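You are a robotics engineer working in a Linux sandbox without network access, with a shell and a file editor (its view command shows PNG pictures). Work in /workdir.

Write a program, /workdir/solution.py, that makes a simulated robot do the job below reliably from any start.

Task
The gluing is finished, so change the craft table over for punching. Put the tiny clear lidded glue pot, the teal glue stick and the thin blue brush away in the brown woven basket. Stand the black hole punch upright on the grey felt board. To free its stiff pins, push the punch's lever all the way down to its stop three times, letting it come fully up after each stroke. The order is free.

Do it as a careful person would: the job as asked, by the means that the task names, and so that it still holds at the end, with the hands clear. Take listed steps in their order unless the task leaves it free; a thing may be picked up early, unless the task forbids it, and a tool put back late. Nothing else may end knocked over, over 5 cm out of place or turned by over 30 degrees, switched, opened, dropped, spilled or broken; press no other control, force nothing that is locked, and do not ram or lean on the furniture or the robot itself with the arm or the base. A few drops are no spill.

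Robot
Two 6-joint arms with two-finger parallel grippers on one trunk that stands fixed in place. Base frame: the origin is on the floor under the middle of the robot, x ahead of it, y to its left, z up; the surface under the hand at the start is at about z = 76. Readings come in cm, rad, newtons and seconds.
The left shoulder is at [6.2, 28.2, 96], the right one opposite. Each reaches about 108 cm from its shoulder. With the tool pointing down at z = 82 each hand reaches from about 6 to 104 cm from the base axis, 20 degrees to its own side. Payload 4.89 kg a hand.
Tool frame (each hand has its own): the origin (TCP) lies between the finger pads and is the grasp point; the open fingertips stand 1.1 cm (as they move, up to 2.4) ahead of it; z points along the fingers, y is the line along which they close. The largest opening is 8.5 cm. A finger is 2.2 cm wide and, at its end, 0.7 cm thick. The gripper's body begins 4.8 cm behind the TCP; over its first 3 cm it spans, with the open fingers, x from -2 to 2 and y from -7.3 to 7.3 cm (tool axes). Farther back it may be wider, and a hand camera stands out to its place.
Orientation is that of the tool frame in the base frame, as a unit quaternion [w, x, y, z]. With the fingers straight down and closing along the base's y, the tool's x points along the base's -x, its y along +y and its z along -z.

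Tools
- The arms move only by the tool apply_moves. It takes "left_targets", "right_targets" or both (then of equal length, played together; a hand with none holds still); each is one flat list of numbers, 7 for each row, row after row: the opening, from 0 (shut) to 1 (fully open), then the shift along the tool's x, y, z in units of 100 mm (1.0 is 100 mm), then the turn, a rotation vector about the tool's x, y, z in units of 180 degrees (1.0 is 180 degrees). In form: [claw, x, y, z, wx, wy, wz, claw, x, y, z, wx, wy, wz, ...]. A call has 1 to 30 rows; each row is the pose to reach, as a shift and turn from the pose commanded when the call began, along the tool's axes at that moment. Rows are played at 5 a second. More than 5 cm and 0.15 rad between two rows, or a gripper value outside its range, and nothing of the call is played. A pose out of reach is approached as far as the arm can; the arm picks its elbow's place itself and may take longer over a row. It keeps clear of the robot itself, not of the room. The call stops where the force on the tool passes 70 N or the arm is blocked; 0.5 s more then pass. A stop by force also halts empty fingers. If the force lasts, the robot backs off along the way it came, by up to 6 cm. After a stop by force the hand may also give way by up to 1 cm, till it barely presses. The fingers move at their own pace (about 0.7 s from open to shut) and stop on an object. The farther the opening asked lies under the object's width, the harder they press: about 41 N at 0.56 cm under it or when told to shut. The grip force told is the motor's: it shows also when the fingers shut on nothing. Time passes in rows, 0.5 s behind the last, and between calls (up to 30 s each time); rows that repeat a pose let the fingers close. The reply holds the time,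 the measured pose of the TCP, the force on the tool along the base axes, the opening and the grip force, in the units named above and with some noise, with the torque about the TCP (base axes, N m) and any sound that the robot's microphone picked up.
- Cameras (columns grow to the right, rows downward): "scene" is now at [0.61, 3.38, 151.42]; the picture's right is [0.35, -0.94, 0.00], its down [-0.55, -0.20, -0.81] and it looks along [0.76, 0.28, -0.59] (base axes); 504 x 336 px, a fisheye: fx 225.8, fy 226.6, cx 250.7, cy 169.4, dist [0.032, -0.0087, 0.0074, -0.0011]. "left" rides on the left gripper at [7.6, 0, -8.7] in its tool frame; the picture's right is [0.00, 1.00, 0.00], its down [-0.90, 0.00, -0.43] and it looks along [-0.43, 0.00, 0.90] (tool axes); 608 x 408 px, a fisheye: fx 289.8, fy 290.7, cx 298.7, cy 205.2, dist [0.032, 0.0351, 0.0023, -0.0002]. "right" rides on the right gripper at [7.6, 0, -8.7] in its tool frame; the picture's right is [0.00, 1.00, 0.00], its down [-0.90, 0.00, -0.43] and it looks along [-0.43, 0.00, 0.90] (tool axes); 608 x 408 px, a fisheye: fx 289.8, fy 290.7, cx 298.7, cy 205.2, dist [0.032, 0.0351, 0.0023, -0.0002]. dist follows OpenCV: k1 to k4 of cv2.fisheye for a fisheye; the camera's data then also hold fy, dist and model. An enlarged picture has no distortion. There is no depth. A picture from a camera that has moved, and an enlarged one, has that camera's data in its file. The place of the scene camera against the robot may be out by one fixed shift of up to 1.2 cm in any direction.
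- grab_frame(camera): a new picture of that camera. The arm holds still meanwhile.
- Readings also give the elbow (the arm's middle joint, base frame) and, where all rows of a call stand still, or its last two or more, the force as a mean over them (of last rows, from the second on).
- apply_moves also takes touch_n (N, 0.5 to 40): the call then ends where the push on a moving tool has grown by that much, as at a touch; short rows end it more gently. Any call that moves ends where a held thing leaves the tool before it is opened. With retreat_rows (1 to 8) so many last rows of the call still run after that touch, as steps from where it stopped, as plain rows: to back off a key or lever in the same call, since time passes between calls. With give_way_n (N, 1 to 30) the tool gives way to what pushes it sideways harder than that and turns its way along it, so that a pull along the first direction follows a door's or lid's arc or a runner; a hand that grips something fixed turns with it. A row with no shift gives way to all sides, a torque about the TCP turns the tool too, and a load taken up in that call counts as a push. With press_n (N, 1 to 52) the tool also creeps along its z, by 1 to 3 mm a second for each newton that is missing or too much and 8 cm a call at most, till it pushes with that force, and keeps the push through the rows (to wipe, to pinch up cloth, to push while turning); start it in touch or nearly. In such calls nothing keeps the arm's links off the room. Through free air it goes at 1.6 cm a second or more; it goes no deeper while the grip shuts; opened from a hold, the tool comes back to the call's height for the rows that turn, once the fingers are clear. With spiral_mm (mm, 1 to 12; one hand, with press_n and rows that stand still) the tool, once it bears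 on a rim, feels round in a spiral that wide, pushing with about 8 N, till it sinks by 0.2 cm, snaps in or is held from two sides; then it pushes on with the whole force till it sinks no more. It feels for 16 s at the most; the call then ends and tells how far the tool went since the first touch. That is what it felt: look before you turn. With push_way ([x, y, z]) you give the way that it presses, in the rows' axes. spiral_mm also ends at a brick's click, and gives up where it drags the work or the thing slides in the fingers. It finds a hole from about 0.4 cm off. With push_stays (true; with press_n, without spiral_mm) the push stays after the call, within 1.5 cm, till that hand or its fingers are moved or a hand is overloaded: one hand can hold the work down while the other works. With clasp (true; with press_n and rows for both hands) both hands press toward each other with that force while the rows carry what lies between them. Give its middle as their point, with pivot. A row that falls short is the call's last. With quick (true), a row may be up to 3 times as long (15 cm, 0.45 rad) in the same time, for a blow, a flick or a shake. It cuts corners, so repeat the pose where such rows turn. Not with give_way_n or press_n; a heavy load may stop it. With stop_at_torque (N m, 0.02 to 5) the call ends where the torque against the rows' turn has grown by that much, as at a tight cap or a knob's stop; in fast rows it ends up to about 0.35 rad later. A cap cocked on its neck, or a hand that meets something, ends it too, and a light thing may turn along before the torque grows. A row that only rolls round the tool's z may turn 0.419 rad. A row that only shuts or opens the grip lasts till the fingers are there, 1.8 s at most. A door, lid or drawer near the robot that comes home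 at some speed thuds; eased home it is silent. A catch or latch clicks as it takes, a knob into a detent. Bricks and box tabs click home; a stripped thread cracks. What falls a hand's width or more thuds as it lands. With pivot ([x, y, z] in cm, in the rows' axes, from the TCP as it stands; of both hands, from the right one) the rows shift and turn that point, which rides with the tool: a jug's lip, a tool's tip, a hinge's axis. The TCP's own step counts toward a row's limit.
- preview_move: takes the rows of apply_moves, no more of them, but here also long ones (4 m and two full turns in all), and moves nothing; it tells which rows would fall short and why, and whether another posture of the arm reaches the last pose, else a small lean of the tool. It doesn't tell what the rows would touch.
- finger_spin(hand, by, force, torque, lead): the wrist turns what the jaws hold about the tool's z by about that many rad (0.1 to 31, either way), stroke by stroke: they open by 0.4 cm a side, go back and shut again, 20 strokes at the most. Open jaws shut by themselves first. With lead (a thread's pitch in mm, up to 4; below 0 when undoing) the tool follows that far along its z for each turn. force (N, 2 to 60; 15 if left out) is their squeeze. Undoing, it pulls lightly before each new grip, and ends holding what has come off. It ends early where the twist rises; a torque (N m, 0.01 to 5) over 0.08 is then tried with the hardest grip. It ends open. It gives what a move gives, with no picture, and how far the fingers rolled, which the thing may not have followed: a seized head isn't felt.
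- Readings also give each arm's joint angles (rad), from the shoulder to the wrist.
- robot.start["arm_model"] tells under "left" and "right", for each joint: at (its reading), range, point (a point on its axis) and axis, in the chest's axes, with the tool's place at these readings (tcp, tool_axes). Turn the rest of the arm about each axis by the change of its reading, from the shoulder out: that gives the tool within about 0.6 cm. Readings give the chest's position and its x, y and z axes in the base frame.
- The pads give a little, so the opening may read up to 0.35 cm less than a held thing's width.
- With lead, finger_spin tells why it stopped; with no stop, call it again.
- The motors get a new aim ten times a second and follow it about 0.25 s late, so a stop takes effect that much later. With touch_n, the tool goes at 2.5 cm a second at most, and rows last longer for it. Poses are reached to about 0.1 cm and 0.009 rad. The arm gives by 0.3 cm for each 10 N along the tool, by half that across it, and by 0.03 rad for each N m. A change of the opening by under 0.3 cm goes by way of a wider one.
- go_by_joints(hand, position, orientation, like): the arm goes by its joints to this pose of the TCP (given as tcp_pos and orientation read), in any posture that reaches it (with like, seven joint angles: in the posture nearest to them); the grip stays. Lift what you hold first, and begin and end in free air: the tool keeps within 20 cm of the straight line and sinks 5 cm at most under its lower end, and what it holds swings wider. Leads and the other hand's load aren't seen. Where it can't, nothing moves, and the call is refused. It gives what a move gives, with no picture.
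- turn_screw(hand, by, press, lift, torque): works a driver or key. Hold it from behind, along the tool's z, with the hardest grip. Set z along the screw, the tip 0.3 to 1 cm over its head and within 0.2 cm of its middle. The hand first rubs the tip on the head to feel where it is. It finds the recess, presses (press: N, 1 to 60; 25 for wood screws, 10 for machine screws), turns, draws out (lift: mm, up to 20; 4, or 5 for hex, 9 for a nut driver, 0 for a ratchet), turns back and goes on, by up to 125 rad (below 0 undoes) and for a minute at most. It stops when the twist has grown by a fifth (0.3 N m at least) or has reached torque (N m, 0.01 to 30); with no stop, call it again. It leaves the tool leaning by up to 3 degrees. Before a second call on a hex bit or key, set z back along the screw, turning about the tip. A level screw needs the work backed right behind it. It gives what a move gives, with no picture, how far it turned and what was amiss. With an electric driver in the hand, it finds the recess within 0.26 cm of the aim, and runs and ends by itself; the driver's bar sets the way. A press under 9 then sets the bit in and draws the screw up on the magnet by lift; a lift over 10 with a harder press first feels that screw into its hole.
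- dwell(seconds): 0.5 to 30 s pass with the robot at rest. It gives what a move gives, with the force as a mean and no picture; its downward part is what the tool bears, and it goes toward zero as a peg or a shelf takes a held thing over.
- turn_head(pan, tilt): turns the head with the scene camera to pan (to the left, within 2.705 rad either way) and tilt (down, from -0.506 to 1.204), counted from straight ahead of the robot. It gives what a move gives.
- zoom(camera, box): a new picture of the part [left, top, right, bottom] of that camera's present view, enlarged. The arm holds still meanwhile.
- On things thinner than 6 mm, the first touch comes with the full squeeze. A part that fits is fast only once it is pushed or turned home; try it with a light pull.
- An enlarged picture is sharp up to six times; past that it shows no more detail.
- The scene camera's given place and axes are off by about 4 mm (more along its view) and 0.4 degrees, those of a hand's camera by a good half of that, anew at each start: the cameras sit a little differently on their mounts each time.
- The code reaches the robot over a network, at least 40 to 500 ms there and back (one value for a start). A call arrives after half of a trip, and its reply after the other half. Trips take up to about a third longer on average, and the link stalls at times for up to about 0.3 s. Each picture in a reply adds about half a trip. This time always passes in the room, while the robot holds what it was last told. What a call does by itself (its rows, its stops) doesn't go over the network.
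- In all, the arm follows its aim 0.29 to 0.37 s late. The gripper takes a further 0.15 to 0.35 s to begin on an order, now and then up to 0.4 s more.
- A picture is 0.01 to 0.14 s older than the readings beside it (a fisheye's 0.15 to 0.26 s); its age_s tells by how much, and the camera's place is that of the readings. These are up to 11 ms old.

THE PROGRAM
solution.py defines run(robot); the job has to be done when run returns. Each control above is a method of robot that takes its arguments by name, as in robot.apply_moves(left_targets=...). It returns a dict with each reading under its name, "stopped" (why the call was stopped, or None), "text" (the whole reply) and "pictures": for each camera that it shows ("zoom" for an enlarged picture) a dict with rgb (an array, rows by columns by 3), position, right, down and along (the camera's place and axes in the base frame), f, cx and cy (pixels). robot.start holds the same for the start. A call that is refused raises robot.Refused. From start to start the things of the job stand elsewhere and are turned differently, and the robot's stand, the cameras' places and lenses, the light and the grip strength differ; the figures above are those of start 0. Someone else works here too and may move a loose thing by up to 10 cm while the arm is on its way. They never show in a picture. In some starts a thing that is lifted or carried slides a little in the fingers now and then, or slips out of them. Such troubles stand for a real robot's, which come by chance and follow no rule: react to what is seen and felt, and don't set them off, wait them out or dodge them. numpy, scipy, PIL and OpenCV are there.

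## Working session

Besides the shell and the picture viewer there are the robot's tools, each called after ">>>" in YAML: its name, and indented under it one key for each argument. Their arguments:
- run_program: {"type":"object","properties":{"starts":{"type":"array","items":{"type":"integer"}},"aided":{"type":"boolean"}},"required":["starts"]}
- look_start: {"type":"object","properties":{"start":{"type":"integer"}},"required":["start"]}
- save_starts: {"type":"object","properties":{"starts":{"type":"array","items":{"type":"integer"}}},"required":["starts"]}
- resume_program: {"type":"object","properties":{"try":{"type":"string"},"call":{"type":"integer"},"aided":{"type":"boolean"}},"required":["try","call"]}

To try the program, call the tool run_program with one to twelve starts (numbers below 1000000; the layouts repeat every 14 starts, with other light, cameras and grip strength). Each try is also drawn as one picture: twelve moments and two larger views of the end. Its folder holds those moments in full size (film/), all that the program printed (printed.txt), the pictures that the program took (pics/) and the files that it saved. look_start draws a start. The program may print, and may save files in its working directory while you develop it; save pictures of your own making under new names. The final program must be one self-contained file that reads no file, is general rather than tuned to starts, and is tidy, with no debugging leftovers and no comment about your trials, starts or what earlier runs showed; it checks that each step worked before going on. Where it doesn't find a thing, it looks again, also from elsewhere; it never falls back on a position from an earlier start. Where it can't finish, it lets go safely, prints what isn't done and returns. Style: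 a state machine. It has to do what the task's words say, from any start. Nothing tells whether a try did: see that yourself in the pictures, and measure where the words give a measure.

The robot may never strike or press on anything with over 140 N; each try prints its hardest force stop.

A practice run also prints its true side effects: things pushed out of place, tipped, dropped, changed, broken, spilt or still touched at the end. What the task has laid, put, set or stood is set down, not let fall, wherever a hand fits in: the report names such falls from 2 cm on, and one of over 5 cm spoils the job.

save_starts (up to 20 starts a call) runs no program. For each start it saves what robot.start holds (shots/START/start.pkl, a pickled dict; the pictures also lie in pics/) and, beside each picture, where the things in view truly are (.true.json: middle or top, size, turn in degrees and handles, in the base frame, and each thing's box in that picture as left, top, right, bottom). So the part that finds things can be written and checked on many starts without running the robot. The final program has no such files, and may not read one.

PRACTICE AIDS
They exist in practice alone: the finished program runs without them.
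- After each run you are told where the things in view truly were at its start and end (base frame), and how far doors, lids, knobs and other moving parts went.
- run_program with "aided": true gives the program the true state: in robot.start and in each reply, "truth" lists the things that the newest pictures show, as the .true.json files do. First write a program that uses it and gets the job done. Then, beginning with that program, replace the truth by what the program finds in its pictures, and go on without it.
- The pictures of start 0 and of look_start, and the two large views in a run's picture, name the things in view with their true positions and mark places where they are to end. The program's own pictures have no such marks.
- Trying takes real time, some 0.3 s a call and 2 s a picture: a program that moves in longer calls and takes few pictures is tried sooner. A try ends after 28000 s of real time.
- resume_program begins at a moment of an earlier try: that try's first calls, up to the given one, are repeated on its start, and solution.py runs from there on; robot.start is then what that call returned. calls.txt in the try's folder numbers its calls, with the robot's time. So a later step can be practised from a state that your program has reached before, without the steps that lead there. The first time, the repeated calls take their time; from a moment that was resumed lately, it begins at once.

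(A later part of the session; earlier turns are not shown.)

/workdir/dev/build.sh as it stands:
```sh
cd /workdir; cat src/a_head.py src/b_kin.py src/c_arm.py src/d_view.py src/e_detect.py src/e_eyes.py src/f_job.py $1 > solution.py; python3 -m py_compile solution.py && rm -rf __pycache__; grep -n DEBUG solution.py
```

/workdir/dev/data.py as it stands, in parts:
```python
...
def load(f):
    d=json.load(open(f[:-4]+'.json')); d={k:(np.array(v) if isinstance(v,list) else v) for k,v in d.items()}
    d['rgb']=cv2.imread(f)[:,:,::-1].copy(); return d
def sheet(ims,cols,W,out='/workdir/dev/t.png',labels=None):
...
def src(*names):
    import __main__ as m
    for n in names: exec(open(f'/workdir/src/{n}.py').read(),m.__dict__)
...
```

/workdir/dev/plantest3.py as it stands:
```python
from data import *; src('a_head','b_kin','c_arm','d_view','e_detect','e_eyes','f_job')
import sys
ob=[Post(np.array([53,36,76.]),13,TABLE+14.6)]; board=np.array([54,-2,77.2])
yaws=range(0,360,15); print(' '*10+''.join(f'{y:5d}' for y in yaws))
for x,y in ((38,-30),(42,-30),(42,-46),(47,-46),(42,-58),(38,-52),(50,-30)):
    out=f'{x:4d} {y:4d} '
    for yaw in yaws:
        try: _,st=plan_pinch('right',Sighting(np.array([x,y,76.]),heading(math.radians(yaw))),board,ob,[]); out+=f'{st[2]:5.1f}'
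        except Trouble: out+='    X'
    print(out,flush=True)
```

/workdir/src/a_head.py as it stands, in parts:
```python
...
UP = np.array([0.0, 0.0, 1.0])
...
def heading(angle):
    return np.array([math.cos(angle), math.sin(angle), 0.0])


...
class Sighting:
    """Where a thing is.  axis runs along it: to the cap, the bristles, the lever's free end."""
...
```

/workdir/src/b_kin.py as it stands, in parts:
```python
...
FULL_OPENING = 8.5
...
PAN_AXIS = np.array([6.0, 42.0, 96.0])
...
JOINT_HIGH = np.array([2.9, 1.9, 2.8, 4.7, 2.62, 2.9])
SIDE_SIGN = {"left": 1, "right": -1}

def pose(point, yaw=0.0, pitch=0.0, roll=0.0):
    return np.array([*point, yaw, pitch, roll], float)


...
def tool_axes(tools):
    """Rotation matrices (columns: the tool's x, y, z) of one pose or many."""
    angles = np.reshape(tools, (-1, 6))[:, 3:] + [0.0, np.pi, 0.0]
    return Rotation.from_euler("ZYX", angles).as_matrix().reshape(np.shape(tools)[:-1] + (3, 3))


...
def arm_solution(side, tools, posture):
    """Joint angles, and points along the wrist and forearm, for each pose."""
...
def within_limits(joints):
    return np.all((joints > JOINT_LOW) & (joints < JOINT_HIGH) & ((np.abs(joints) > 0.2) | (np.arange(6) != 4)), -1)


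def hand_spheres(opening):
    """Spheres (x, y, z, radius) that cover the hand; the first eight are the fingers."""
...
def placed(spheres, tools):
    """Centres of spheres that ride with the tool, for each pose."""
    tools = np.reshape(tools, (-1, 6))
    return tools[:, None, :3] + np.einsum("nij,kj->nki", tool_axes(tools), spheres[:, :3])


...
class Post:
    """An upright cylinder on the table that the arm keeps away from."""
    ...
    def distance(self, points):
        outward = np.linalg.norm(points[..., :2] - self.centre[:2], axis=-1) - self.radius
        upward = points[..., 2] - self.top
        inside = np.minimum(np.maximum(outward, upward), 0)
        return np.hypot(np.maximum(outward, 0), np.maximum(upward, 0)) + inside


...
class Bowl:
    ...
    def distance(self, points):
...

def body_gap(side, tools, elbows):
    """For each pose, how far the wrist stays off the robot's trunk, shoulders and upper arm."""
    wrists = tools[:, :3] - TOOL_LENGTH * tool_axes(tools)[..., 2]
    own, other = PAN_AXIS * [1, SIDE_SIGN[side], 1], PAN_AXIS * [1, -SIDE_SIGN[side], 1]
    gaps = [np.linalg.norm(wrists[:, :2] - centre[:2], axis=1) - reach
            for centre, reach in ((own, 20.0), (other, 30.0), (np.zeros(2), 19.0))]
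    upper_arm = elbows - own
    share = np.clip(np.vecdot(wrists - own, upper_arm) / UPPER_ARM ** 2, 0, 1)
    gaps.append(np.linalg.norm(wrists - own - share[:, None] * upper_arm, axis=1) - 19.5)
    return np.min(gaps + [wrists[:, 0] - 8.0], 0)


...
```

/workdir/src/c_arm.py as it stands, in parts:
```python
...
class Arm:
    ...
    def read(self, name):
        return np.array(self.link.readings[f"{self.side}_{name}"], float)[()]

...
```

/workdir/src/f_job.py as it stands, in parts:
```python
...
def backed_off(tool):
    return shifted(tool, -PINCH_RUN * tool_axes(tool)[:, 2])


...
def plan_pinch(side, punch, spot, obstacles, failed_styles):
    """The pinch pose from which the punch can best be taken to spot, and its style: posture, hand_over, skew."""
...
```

```bash
cd /workdir/dev; sh build.sh dev/harness.py; cat > q10.py <<'E'
from data import *; src('a_head','b_kin')
import pickle
OK,BAD,Jo,Jb,Fo,Fb=pickle.load(open('/tmp/sc.pkl','rb'))
def seg(P,a,b):
    a=a[:,None]; b=b[:,None]
    s=np.clip(np.vecdot(P-a,b-a)/np.vecdot(b-a,b-a),0,1); return np.linalg.norm(P-a-s[...,None]*(b-a),axis=-1)
def F(t,p,op):
    t=np.reshape(t,(-1,6)); J,l=arm_solution('right',t,p); kn,fe,el=l[:,0],l[:,1],l[:,4]; ac=(kn-fe)/13.4; sh=PAN_AXIS*[1,-1,1]+0*kn
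    caps=dict(w1=(fe-1.3*ac,kn,4),fore=(el+.7*ac,fe+.7*ac,3.8),upper=(sh+13.8*ac,el+13.8*ac,5),shoulder=(sh+3.8*ac,sh+15.8*ac,6),pan=(sh-10*UP,sh+2*UP,6),base=(sh-40*UP,sh-10*UP,7.5),trunk=(0*kn+20*UP,0*kn+140*UP,5))
    S=hand_spheres(op); P=placed(S,t); z=tool_axes(t)[...,2]; W=t[:,:3]-24.2*z; link=(W-kn)/10
    grp=dict(fing=(P[:,:16],S[:16,3]),cam=(P[:,21:],S[21:,3]),hous=(np.concatenate([P[:,16:20],(W-2*z)[:,None]],1),np.full(5,4.)),
      w2=(np.stack([kn-2*link,kn+4*link,W],1),np.full(3,4.)),w1=(np.stack([fe-1.3*ac,fe+6*ac],1),np.full(2,4.)))
    o={}
    for g,(Q,r) in grp.items():
        for c,(a,b,R) in caps.items():
            if g in('hous','w2','w1') and c=='w1' or g in('w1','w2') and c=='fore': continue
            o[g+'-'+c]=(seg(Q,a,b)-r-R).min(1)
    return J,o
def show(n,t,p,op):
    J,o=F(np.array(t),p,op); print(n,op,J[0],{k:round(float(v[0]),1) for k,v in sorted(o.items(),key=lambda kv:kv[1][0])[:4]})
if __name__=='__main__':
    for op in (4.5,6.6,7.3,8.5): show('117',[38.32,-37.06,98.16,-2.33,.05,-1.33],-1,op)
    a=np.array([43.69,-48.49,82.9,-1.06,0,-1.33]); show('109a',a,1,3.6); show('109a back',backed_off(a),1,3.6) if 0 else 0
    show('109b back',[37.61,-51.98,84.59,-4.21,0,1.33],1,3.6)
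    show('109 c',[31.64,-55.23,86.29,-4.21,0,1.33],1,3.6); show('109 c+2',[31.64,-55.23,89.29,-4.21,0,1.33],1,3.6); show('109 d',[26.53,-58.02,89.74,-4.21,0,1.33],1,7.6); show('109 ok',[25.26,-58.71,92.13,-4.21,0,1.33],1,8.5)
    fo=[F(o[0],o[1],3.6)[1] for o in OK]; fb=[F(o[0],o[1],3.6)[1] for o in BAD]
    fo={k:np.concatenate([f[k] for f in fo]) for k in fo[0]}; fb={k:np.concatenate([f[k] for f in fb]) for k in fo}
    for k in fo: print(k,np.sort(fo[k])[[0,3,10,50]],'bad<min+.5:',(fb[k]<fo[k].min()+.5).sum(),'bad min',fb[k].min().round(1))
    for i in np.where(np.abs(Jb[:,4])<2.65)[0]: show('bad',BAD[i][0],BAD[i][1],3.6)
E
python3 q10.py; grep -v '^   \[' ../runs/012_start109/printed.txt | cut -c1-260;  grep "punch" ../runs/012_start109/trace.txt | grep -v '^    '| cut -c1-150
```

```text
117 4.5 [ 0.4  -0.05  2.35  0.19 -2.66 -1.03] {'fing-w1': 2.9, 'hous-fore': 3.9, 'fing-fore': 3.9, 'cam-w1': 6.9}
117 6.6 [ 0.4  -0.05  2.35  0.19 -2.66 -1.03] {'fing-w1': 2.8, 'fing-fore': 3.8, 'hous-fore': 3.9, 'cam-w1': 6.9}
117 7.3 [ 0.4  -0.05  2.35  0.19 -2.66 -1.03] {'fing-w1': 2.7, 'fing-fore': 3.7, 'hous-fore': 3.9, 'cam-w1': 6.9}
117 8.5 [ 0.4  -0.05  2.35  0.19 -2.66 -1.03] {'fing-w1': 2.6, 'fing-fore': 3.7, 'hous-fore': 3.9, 'cam-w1': 6.9}
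109a 3.6 [-1.38  0.36  2.79  2.25  0.4  -0.94] {'w2-upper': 2.9, 'w2-shoulder': 3.7, 'w1-shoulder': 4.8, 'w1-pan': 4.8}
109b back 3.6 [-1.69  0.18  2.75  1.75  0.66  1.89] {'w2-upper': 5.0, 'w1-pan': 6.1, 'w2-shoulder': 6.1, 'cam-shoulder': 6.2}
109 c 3.6 [-1.93  0.1   2.68  1.52  0.89  1.77] {'cam-shoulder': 3.7, 'hous-shoulder': 4.9, 'fing-shoulder': 5.0, 'cam-upper': 5.5}
109 c+2 3.6 [-1.93 -0.04  2.65  1.36  0.89  1.77] {'cam-shoulder': 1.9, 'hous-shoulder': 3.8, 'cam-upper': 3.9, 'fing-shoulder': 4.0}
109 d 7.6 [-2.09  0.01  2.58  1.3   1.03  1.72] {'cam-shoulder': 2.8, 'fing-shoulder': 3.0, 'cam-upper': 4.3, 'hous-shoulder': 4.7}
109 ok 8.5 [-2.12 -0.05  2.53  1.19  1.06  1.71] {'cam-shoulder': 2.8, 'fing-shoulder': 3.0, 'cam-upper': 4.2, 'hous-shoulder': 4.8}
fing-w1 [2.06 2.17 2.26 2.48] bad<min+.5: 214 bad min 1.8
fing-fore [3.26 3.4  3.45 3.59] bad<min+.5: 218 bad min 3.1
fing-upper [13.69 16.04 16.82 18.03] bad<min+.5: 1 bad min 12.2
fing-shoulder [11.39 14.6  15.53 18.47] bad<min+.5: 1 bad min 9.7
fing-pan [18.66 19.53 20.95 23.95] bad<min+.5: 0 bad min 20.4
fing-base [19.03 19.41 20.08 23.03] bad<min+.5: 1 bad min 19.0
fing-trunk [16.4  19.39 21.77 27.37] bad<min+.5: 0 bad min 18.5
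cam-w1 [-2.82 -1.16 -0.44  0.21] bad<min+.5: 1 bad min -3.1
cam-fore [-1.98 -1.54 -1.36 -0.82] bad<min+.5: 20 bad min -2.3
cam-upper [11.26 12.74 13.41 14.79] bad<min+.5: 2 bad min 9.7
cam-shoulder [ 8.93 10.47 11.23 13.43] bad<min+.5: 2 bad min 7.5
cam-pan [11.37 12.4  14.46 18.85] bad<min+.5: 0 bad min 16.0
cam-base [12.29 13.56 15.05 18.1 ] bad<min+.5: 0 bad min 15.0
cam-trunk [13.7  15.86 18.23 22.58] bad<min+.5: 0 bad min 16.6
hous-fore [0.78 0.85 1.14 1.74] bad<min+.5: 3 bad min 0.8
hous-upper [0.15 0.74 1.41 2.53] bad<min+.5: 0 bad min 2.2
hous-shoulder [1.92 2.44 2.85 3.74] bad<min+.5: 22 bad min 1.2
hous-pan [6.24 6.57 7.2  8.08] bad<min+.5: 10 bad min 5.7
hous-base [6.   6.31 6.9  7.8 ] bad<min+.5: 7 bad min 5.4
hous-trunk [-1.48  1.36  4.1  10.97] bad<min+.5: 1 bad min -1.1
w2-upper [1.84 2.16 2.89 3.85] bad<min+.5: 0 bad min 2.4
w2-shoulder [2.68 3.1  3.67 4.8 ] bad<min+.5: 6 bad min 1.8
w2-pan [7.32 7.91 8.38 9.31] bad<min+.5: 4 bad min 7.5
w2-base [5.93 6.5  7.37 8.56] bad<min+.5: 0 bad min 6.9
w2-trunk [ 0.02  2.78  5.68 12.56] bad<min+.5: 0 bad min 0.8
w1-upper [6.33 6.39 6.67 7.89] bad<min+.5: 0 bad min 7.3
w1-shoulder [4.33 4.4  4.75 6.24] bad<min+.5: 0 bad min 5.5
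w1-pan [2.93 3.85 4.41 5.73] bad<min+.5: 0 bad min 5.3
w1-base [1.52 2.4  3.52 5.69] bad<min+.5: 0 bad min 8.5
w1-trunk [ 7.73 10.42 13.36 20.3 ] bad<min+.5: 0 bad min 9.5
bad 3.6 [-0.91 -0.31  2.64  0.3  -0.51  1.26] {'hous-shoulder': 1.2, 'w2-shoulder': 1.8, 'hous-upper': 2.3, 'w2-upper': 2.8}
bad 3.6 [-0.65  0.1   2.72  0.84 -0.59  1.3 ] {'hous-shoulder': 2.3, 'w2-shoulder': 3.4, 'hous-upper': 3.5, 'w2-upper': 4.4}
bad 3.6 [-0.6   0.1   2.72  0.92 -0.86  1.35] {'hous-shoulder': 2.7, 'hous-upper': 3.8, 'w2-shoulder': 4.2, 'w2-upper': 5.2}
bad 3.6 [-0.44  0.21  2.77  1.14 -1.16 -1.68] {'hous-shoulder': 2.6, 'hous-upper': 3.6, 'w2-shoulder': 4.3, 'w2-upper': 5.1}
bad 3.6 [-0.21 -0.    2.72  0.91 -1.48 -1.64] {'hous-shoulder': 1.9, 'hous-upper': 3.0, 'w2-shoulder': 3.9, 'w2-upper': 4.9}
bad 3.6 [-0.7  -0.02  2.71  0.82 -0.98 -1.74] {'hous-shoulder': 1.9, 'hous-upper': 3.0, 'w2-shoulder': 3.5, 'w2-upper': 4.5}
bad 3.6 [-0.78 -0.41  2.62  0.36 -0.94 -1.81] {'hous-shoulder': 1.9, 'hous-upper': 2.9, 'w2-shoulder': 3.0, 'w2-upper': 4.0}
bad 3.6 [-0.77  0.2   2.77  1.13 -1.   -1.78] {'hous-shoulder': 2.5, 'hous-upper': 3.6, 'w2-shoulder': 4.1, 'w2-upper': 5.0}
bad 3.6 [-0.97  0.3   2.68  0.55 -0.32  0.77] {'hous-shoulder': 1.7, 'w2-shoulder': 2.3, 'hous-upper': 3.0, 'w2-upper': 3.3}
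bad 3.6 [-0.17 -0.33  2.63  0.47 -0.97  1.52] {'hous-shoulder': 2.3, 'hous-upper': 3.4, 'w2-shoulder': 3.6, 'w2-upper': 4.6}
bad 3.6 [-0.16  0.03  2.74  0.96 -1.51  1.52] {'hous-shoulder': 1.8, 'hous-upper': 2.9, 'w2-shoulder': 3.8, 'w2-upper': 4.8}
bad 3.6 [-0.31 -0.02  2.7   0.86 -1.35  1.47] {'hous-shoulder': 2.4, 'hous-upper': 3.4, 'w2-shoulder': 4.3, 'w2-upper': 5.4}
bad 3.6 [-0.15 -0.48  2.6   0.3  -1.36 -1.63] {'hous-shoulder': 2.3, 'hous-upper': 3.0, 'w2-shoulder': 3.5, 'w2-upper': 4.5}
bad 3.6 [-0.35 -0.55  2.61  0.15 -0.82 -1.8 ] {'hous-shoulder': 1.9, 'hous-upper': 2.5, 'w2-shoulder': 2.5, 'w2-upper': 3.3}
bad 3.6 [-0.39  0.13  2.76  1.07 -1.3  -1.69] {'hous-shoulder': 2.0, 'hous-upper': 3.0, 'w2-shoulder': 3.9, 'w2-upper': 4.9}
bad 3.6 [-0.46 -0.08  2.67  0.74 -1.06 -1.73] {'hous-shoulder': 2.7, 'hous-upper': 3.8, 'w2-shoulder': 4.4, 'w2-upper': 5.4}
bad 3.6 [-0.59 -0.06  2.7   0.76 -0.91 -1.79] {'hous-shoulder': 2.0, 'hous-upper': 3.1, 'w2-shoulder': 3.5, 'w2-upper': 4.5}
bad 3.6 [-0.54  0.22  2.75  1.06 -0.8  -1.81] {'hous-shoulder': 2.9, 'hous-upper': 4.0, 'w2-shoulder': 4.3, 'w2-upper': 5.3}
bad 3.6 [-0.96  0.07  2.71  0.84 -0.75 -1.84] {'hous-shoulder': 2.5, 'hous-upper': 3.7, 'w2-shoulder': 3.9, 'w2-upper': 4.9}
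bad 3.6 [-0.3   0.02  2.71  0.86 -0.81  1.43] {'hous-shoulder': 2.4, 'hous-upper': 3.5, 'w2-shoulder': 3.8, 'w2-upper': 4.8}
bad 3.6 [-0.65  0.06  2.7   0.79 -0.67  1.25] {'hous-shoulder': 2.4, 'hous-upper': 3.5, 'w2-shoulder': 3.6, 'w2-upper': 4.6}
bad 3.6 [-0.18 -0.45  2.6   0.32 -1.25  1.44] {'hous-shoulder': 2.7, 'hous-upper': 3.5, 'w2-shoulder': 4.0, 'w2-upper': 4.9}
bad 3.6 [-0.23  0.09  2.74  1.01 -1.82  1.68] {'hous-shoulder': 2.3, 'hous-upper': 3.3, 'w2-shoulder': 4.3, 'w2-upper': 5.3}
bad 3.6 [-0.55 -0.02  2.7   0.84 -1.12  1.45] {'hous-shoulder': 2.3, 'hous-upper': 3.4, 'w2-shoulder': 4.1, 'w2-upper': 5.1}
bad 3.6 [-1.31 -0.46  2.58 -0.18 -0.36  0.92] {'hous-upper': 2.4, 'w2-upper': 2.4, 'hous-shoulder': 2.7, 'w2-shoulder': 2.7}
bad 3.6 [-0.39 -0.07  2.72  0.82 -1.27  1.49] {'hous-shoulder': 1.2, 'hous-upper': 2.2, 'w2-shoulder': 3.1, 'w2-upper': 4.1}
bad 3.6 [-0.41 -0.37  2.62  0.45 -1.44 -1.67] {'hous-shoulder': 2.3, 'hous-upper': 3.2, 'w2-shoulder': 3.9, 'w2-upper': 4.9}
bad 3.6 [-0.76  0.15  2.73  0.92 -0.67 -1.93] {'hous-shoulder': 2.4, 'hous-upper': 3.5, 'w2-shoulder': 3.6, 'w2-upper': 4.6}
bad 3.6 [-0.17  0.04  2.73  0.97 -1.33 -1.55] {'hous-shoulder': 2.3, 'hous-upper': 3.4, 'w2-shoulder': 4.3, 'w2-upper': 5.3}
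bad 3.6 [-0.21 -0.38  2.62  0.42 -1.   -1.59] {'hous-shoulder': 2.4, 'hous-upper': 3.4, 'w2-shoulder': 3.7, 'w2-upper': 4.7}
bad 3.6 [-0.63  0.    2.7   0.85 -1.06 -1.71] {'hous-shoulder': 2.6, 'hous-upper': 3.7, 'w2-shoulder': 4.3, 'w2-upper': 5.3}
hole punch: the right hand would fall short: row 14, 15, 16, 17 (row 14: the arm would meet the robot's body; short by 0.9 cm and 0.105 rad; no clear posture reaches the last pose from here; it does with the tool turned by [-0.122, 0.227, 0.0] rad about the ba
hole punch: the right hand would fall short: row 6, 7, 8 (row 6: the arm would meet the robot's body; short by 1.0 cm and 0.0 rad; no clear posture reaches the last pose from here; it does with the tool turned by [0.122, -0.227, 0.0] rad about the base axes)
hole punch: the right hand would fall short: row 2, 3, 4, 5, 6, 7 (row 2: the arm would meet the robot's body; short by 0.6 cm and 0.0 rad; another posture of the arm reaches the last pose)
hole punch: the right hand would fall short: row 2, 3, 4, 5, 6, 7 (row 2: the arm would meet the robot's body; short by 1.8 cm and 0.0 rad; another posture of the arm reaches the last pose)
hole punch: the right hand would fall short: row 1, 2, 3, 4, 5, 6, 7 (row 1: the arm would meet the robot's body; short by 0.3 cm and 0.0 rad; another posture of the arm reaches the last pose)
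hole punch: the right hand would fall short: row 2, 3, 4, 5, 6, 7 (row 2: the arm would meet the robot's body; short by 2.0 cm and 0.0 rad; another posture of the arm reaches the last pose)
hole punch: the right hand would fall short: row 2, 3, 4, 5, 6, 7 (row 2: the arm would meet the robot's body; short by 1.4 cm and 0.0 rad; another posture of the arm reaches the last pose)
Not done: hole punch
182.6 128 15 find_punch hole punch [ 40. -48. 110.   0.   0.   0.] 8.53
206.7 146 21 approach_lever hole punch [ 38.92 -39.19  98.02  -0.8   -0.36   0.  ] 8.53
206.7 147 21 recover hole punch [ 38.92 -39.19  98.02  -0.8   -0.36   0.  ] 8.53
206.7 147 21 let_go hole punch [ 38.92 -39.19  98.02  -0.8   -0.36   0.  ] 8.53
212.1 151 21 find_punch hole punch [ 38.56 -38.81  99.42  -0.8   -0.36   0.  ] 8.53
230.1 163 25 approach_lever hole punch [ 38.37 -39.37  98.02  -0.8   -0.36   0.  ] 8.53
249.9 171 25 pinch_lever hole punch [ 37.61 -51.98  84.59  -4.21   0.     1.33] 3.6
249.9 172 25 recover hole punch [ 37.61 -51.98  84.59  -4.21   0.     1.33] 3.6
249.9 172 25 let_go hole punch [ 37.61 -51.98  84.59  -4.21   0.     1.33] 3.6
254.2 176 25 recover hole punch [ 31.64 -55.23  86.29  -4.21   0.     1.33] 3.6
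254.2 176 25 let_go hole punch [ 31.64 -55.23  86.29  -4.21   0.     1.33] 3.6
257.8 180 25 recover hole punch [ 30.37 -55.93  86.65  -4.21   0.     1.33] 4.58
257.8 180 25 let_go hole punch [ 30.37 -55.93  86.65  -4.21   0.     1.33] 4.58
261.5 184 25 recover hole punch [ 29.09 -56.62  87.01  -4.21   0.     1.33] 5.59
261.5 184 25 let_go hole punch [ 29.09 -56.62  87.01  -4.21   0.     1.33] 5.59
265.1 188 25 recover hole punch [ 27.81 -57.32  87.38  -4.21   0.     1.33] 6.6
265.1 188 25 let_go hole punch [ 27.81 -57.32  87.38  -4.21   0.     1.33] 6.6
268.8 192 25 recover hole punch [ 26.53 -58.02  87.74  -4.21   0.     1.33] 7.6
268.8 192 25 let_go hole punch [ 26.53 -58.02  87.74  -4.21   0.     1.33] 7.6
```

```bash
cd /workdir; ls runs/013_start117 runs/013_start117/pics | head -30; cd dev; python3 - <<'E'
from data import *
fs=sorted(glob.glob('/workdir/runs/013_start117/pics/*zoom*.png'))[-2:]
print(fs); sheet([cv2.imread(f)[:,:,::-1] for f in fs],2,640)
E
```

```text
runs/013_start117:
calls.txt
film
film.png
pics
printed.txt
solution.py

runs/013_start117/pics:
190_zoom.json
190_zoom.png
196_zoom.json
196_zoom.png
['/workdir/runs/013_start117/pics/190_zoom.png', '/workdir/runs/013_start117/pics/196_zoom.png']
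```

View /workdir/dev/t.png

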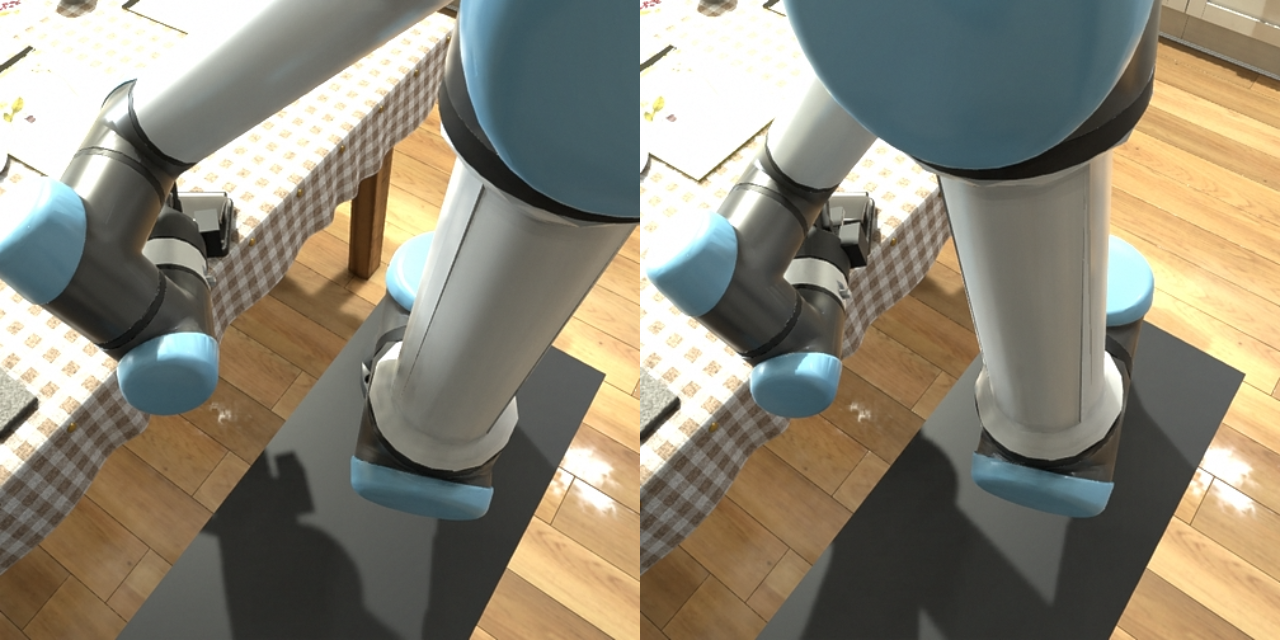

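```bash
cd /workdir; cp -r src /tmp/src_012; python3 - <<'E'
import re
p='src/b_kin.py'; s=open(p).read()
a=s.index('def body_gap'); 
s=s[:a]+'''def capsule_gap(points, radii, start, end, radius):
    """For each pose, the least gap between its spheres and the capsule from start to end."""
    offsets, stretch = points - np.reshape(start, (-1, 1, 3)), np.reshape(end - start, (-1, 1, 3))
    share = np.clip(np.vecdot(offsets, stretch) / np.vecdot(stretch, stretch), 0, 1)
    return (np.linalg.norm(offsets - share[..., None] * stretch, axis=-1) - radii - radius).min(1)


def self_gap(side, tools, links):
    """For each pose, how far the open hand and the wrist stay off the rest of the robot."""
    spheres = hand_spheres(FULL_OPENING)
    points = np.concatenate([placed(spheres, tools), links[:, :2]], 1)
    radii = np.minimum(np.append(spheres[:, 3], [4.0, 4.0]), 4.0)
    head = np.flatnonzero(spheres[:, 2] > -12)
    knuckle, forearm_end, elbow = links[:, 0], links[:, 1], links[:, -1]
    own, other = PAN_AXIS * [1, SIDE_SIGN[side], 1], PAN_AXIS * [1, -SIDE_SIGN[side], 1]
    aside = knuckle - forearm_end
    folds = [(forearm_end, knuckle, 4.0), (forearm_end, elbow, 4.0)]
    body = [(own, own + 1.2 * aside, 6.0), (own + aside, elbow + aside, 5.0), (own, own - 40 * UP, 7.5),
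            (other + 40 * UP, other - 40 * UP, 20.0), (0 * UP, 150 * UP, 9.0)]
    return np.min([capsule_gap(points[:, head], radii[head], *capsule) for capsule in folds]
                  + [capsule_gap(points, radii, *capsule) for capsule in body], 0)


def attainable(side, tools, posture):
    """For each pose, whether the arm reaches it with its joints in range and well clear of the robot itself."""
    joints, links = arm_solution(side, tools, posture)
    return within_limits(joints) & (self_gap(side, tools, links) > SELF_MARGIN)


def clearance(side, tools, opening, obstacles, posture=1):
    """For each pose, the least gap between the arm and the obstacles; -inf if out of reach."""
    links, spheres = arm_solution(side, tools, posture)[1], hand_spheres(opening)
    points = np.concatenate([placed(spheres, tools), links], 1)
    radii = np.concatenate([spheres[:, 3], np.full(links.shape[1], 5.6)])
    gaps = (points[..., 2] - radii - TABLE)[:, 8:].min(1)
    for obstacle in obstacles:
        gaps = np.minimum(gaps, (obstacle.distance(points) - radii).min(1))
    return np.where(attainable(side, tools, posture), gaps, -np.inf)
'''
s=s.replace('SIDE_SIGN = {','SELF_MARGIN = 5.5\nSIDE_SIGN = {')
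open(p,'w').write(s)
E
cd dev; cat > q11.py <<'E'
from data import *; src('a_head','b_kin','c_arm','d_view','e_detect','e_eyes','f_job')
import pickle
OK,BAD,Jo,Jb,Fo,Fb=pickle.load(open('/tmp/sc.pkl','rb'))
g=lambda t,p: self_gap('right',np.reshape(t,(-1,6)),arm_solution('right',t,p)[1])
print('bad max',np.sort(np.concatenate([g(*b) for b in BAD]))[-8:], 'ok share',(np.concatenate([g(*b) for b in OK])>5.5).mean())
print(g(np.array([38.32,-37.06,98.16,-2.33,.05,-1.33]),-1),[g(np.array(t),1) for t in ([43.69,-48.49,82.9,-1.06,0,-1.33],[31.64,-55.23,88.29,-4.21,0,1.33],[26.53,-58.02,89.74,-4.21,0,1.33])])
print('rest',g(pose((54,-15,110)),1),g(pose((40,-48,110)),1))
rng=np.random.default_rng(0); T=np.column_stack([rng.uniform(30,80,200000),rng.uniform(-60,0,200000),rng.uniform(83,110,200000),rng.uniform(-3.14,3.14,200000),rng.uniform(-.5,.5,200000),rng.uniform(-1.5,1.5,200000)])
for p in (1,-1):
    ok=attainable('right',T,p); J=arm_solution('right',T,p)[0][ok]; print(p,ok.mean(),J.min(0),J.max(0))
E
python3 q11.py; time python3 plantest3.py
```

```text
bad max [4.09 4.24 4.25 4.27 4.29 4.32 4.35 4.4 ] ok share 0.8296958359315457
[3.11] [array([3.27]), array([2.34]), array([2.76])]
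rest [8.72] [8.75]
1 0.74002 [-2.41 -1.58  0.22 -1.06  0.2  -2.9 ] [1.08 1.44 2.73 4.7  2.52 2.9 ]
-1 0.39571 [-1.91 -1.05  0.22 -1.08 -2.52 -2.9 ] [ 1.02  1.69  2.73  4.7  -0.2   2.9 ]
              0   15   30   45   60   75   90  105  120  135  150  165  180  195  210  225  240  255  270  285  300  315  330  345
  38  -30   0.0  0.0  0.0  0.0  0.0  0.0 -0.1 -0.3 -0.6 -0.9    X    X    X    X -0.9 -0.6 -0.3  0.0  0.0  0.0  0.0  0.0  0.0  0.0
  42  -30   0.0  0.0  0.0  0.0  0.0  0.0 -0.1 -0.4 -0.7 -0.9    X    X    X    X -0.7 -0.4 -0.1  0.0  0.0  0.0  0.0  0.0  0.0  0.0
  42  -46   0.0  0.0  0.0  0.0  0.0 -0.3 -0.6 -0.8    X    X    X    X -0.9 -0.6 -0.3  0.0  0.0  0.0  0.0  0.0  0.0  0.0  0.0  0.0
  47  -46   0.0  0.0  0.0  0.0  0.0 -0.3 -0.6 -0.7 -0.4    X -0.1 -0.4 -0.7 -0.4 -0.1  0.0  0.0  0.0  0.0  0.0  0.0  0.0  0.0  0.0
  42  -58   0.0  0.0  0.0 -0.1 -0.4 -0.6 -0.9    X -0.1 -0.2    X -0.7 -0.4 -0.1  0.0  0.0  0.0  0.0  0.0  0.0  0.0  0.0  0.0  0.0
  38  -52   0.0  0.0  0.0  0.0 -0.2 -0.5 -0.7    X    X    X    X    X -0.7 -0.4 -0.1  0.0  0.0  0.0  0.0  0.0  0.0  0.0  0.0  0.0
  50  -30   0.0  0.0  0.0  0.0  0.0  0.0 -0.2 -0.5 -0.8 -0.5 -0.2  0.0 -0.2 -0.5 -0.4  0.2  0.0  0.0  0.0  0.0  0.0  0.0  0.0  0.0
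real	0m48.072s
user	0m47.812s
sys	0m0.043s
```

```bash
cd /workdir/dev; cat > q12.py <<'E'
from data import *; src('a_head','b_kin','c_arm','d_view','e_detect','e_eyes','f_job')
rng=np.random.default_rng(0); ob=[Post(np.array([53,33,76.]),13,TABLE+14.6)]
R=[]
for i in range(300):
    p=Sighting(np.array([rng.uniform(38,61),rng.uniform(-61,-27),76.]),heading(rng.uniform(0,2*np.pi)))
    board=np.array([rng.choice([49,54,59]),rng.choice([-9,-4,1]),77.2]); r=[]
    for side in ('right','left'):
        try: r.append(abs(plan_pinch(side,p,board,ob,[])[1][2]))
        except Trouble: r.append(9)
        if r[0]<.25: r.append(9); break
    R.append(r)
R=np.array(R)
for m in (.05,.35,.55,.75,1): print(m,(R[:,0]>m).mean(),(R.min(1)>m).mean())
E
time python3 q12.py; ls ../runs/00[2-8]*/printed.txt; grep -il skew ex*.py a1.py core0.py
```

```text
0.05 0.45666666666666667 0.37333333333333335
0.35 0.27666666666666667 0.17
0.55 0.19333333333333333 0.10666666666666667
0.75 0.12666666666666668 0.06
1 0.10666666666666667 0.03666666666666667
../runs/002_start0/printed.txt
../runs/003_start0/printed.txt
../runs/004_start0/printed.txt
../runs/004_start1/printed.txt
../runs/005_start0/printed.txt
../runs/006_start0/printed.txt
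../runs/007_start0/printed.txt
../runs/008_start0/printed.txt
real	1m27.503s
user	1m27.268s
sys	0m0.070s
```

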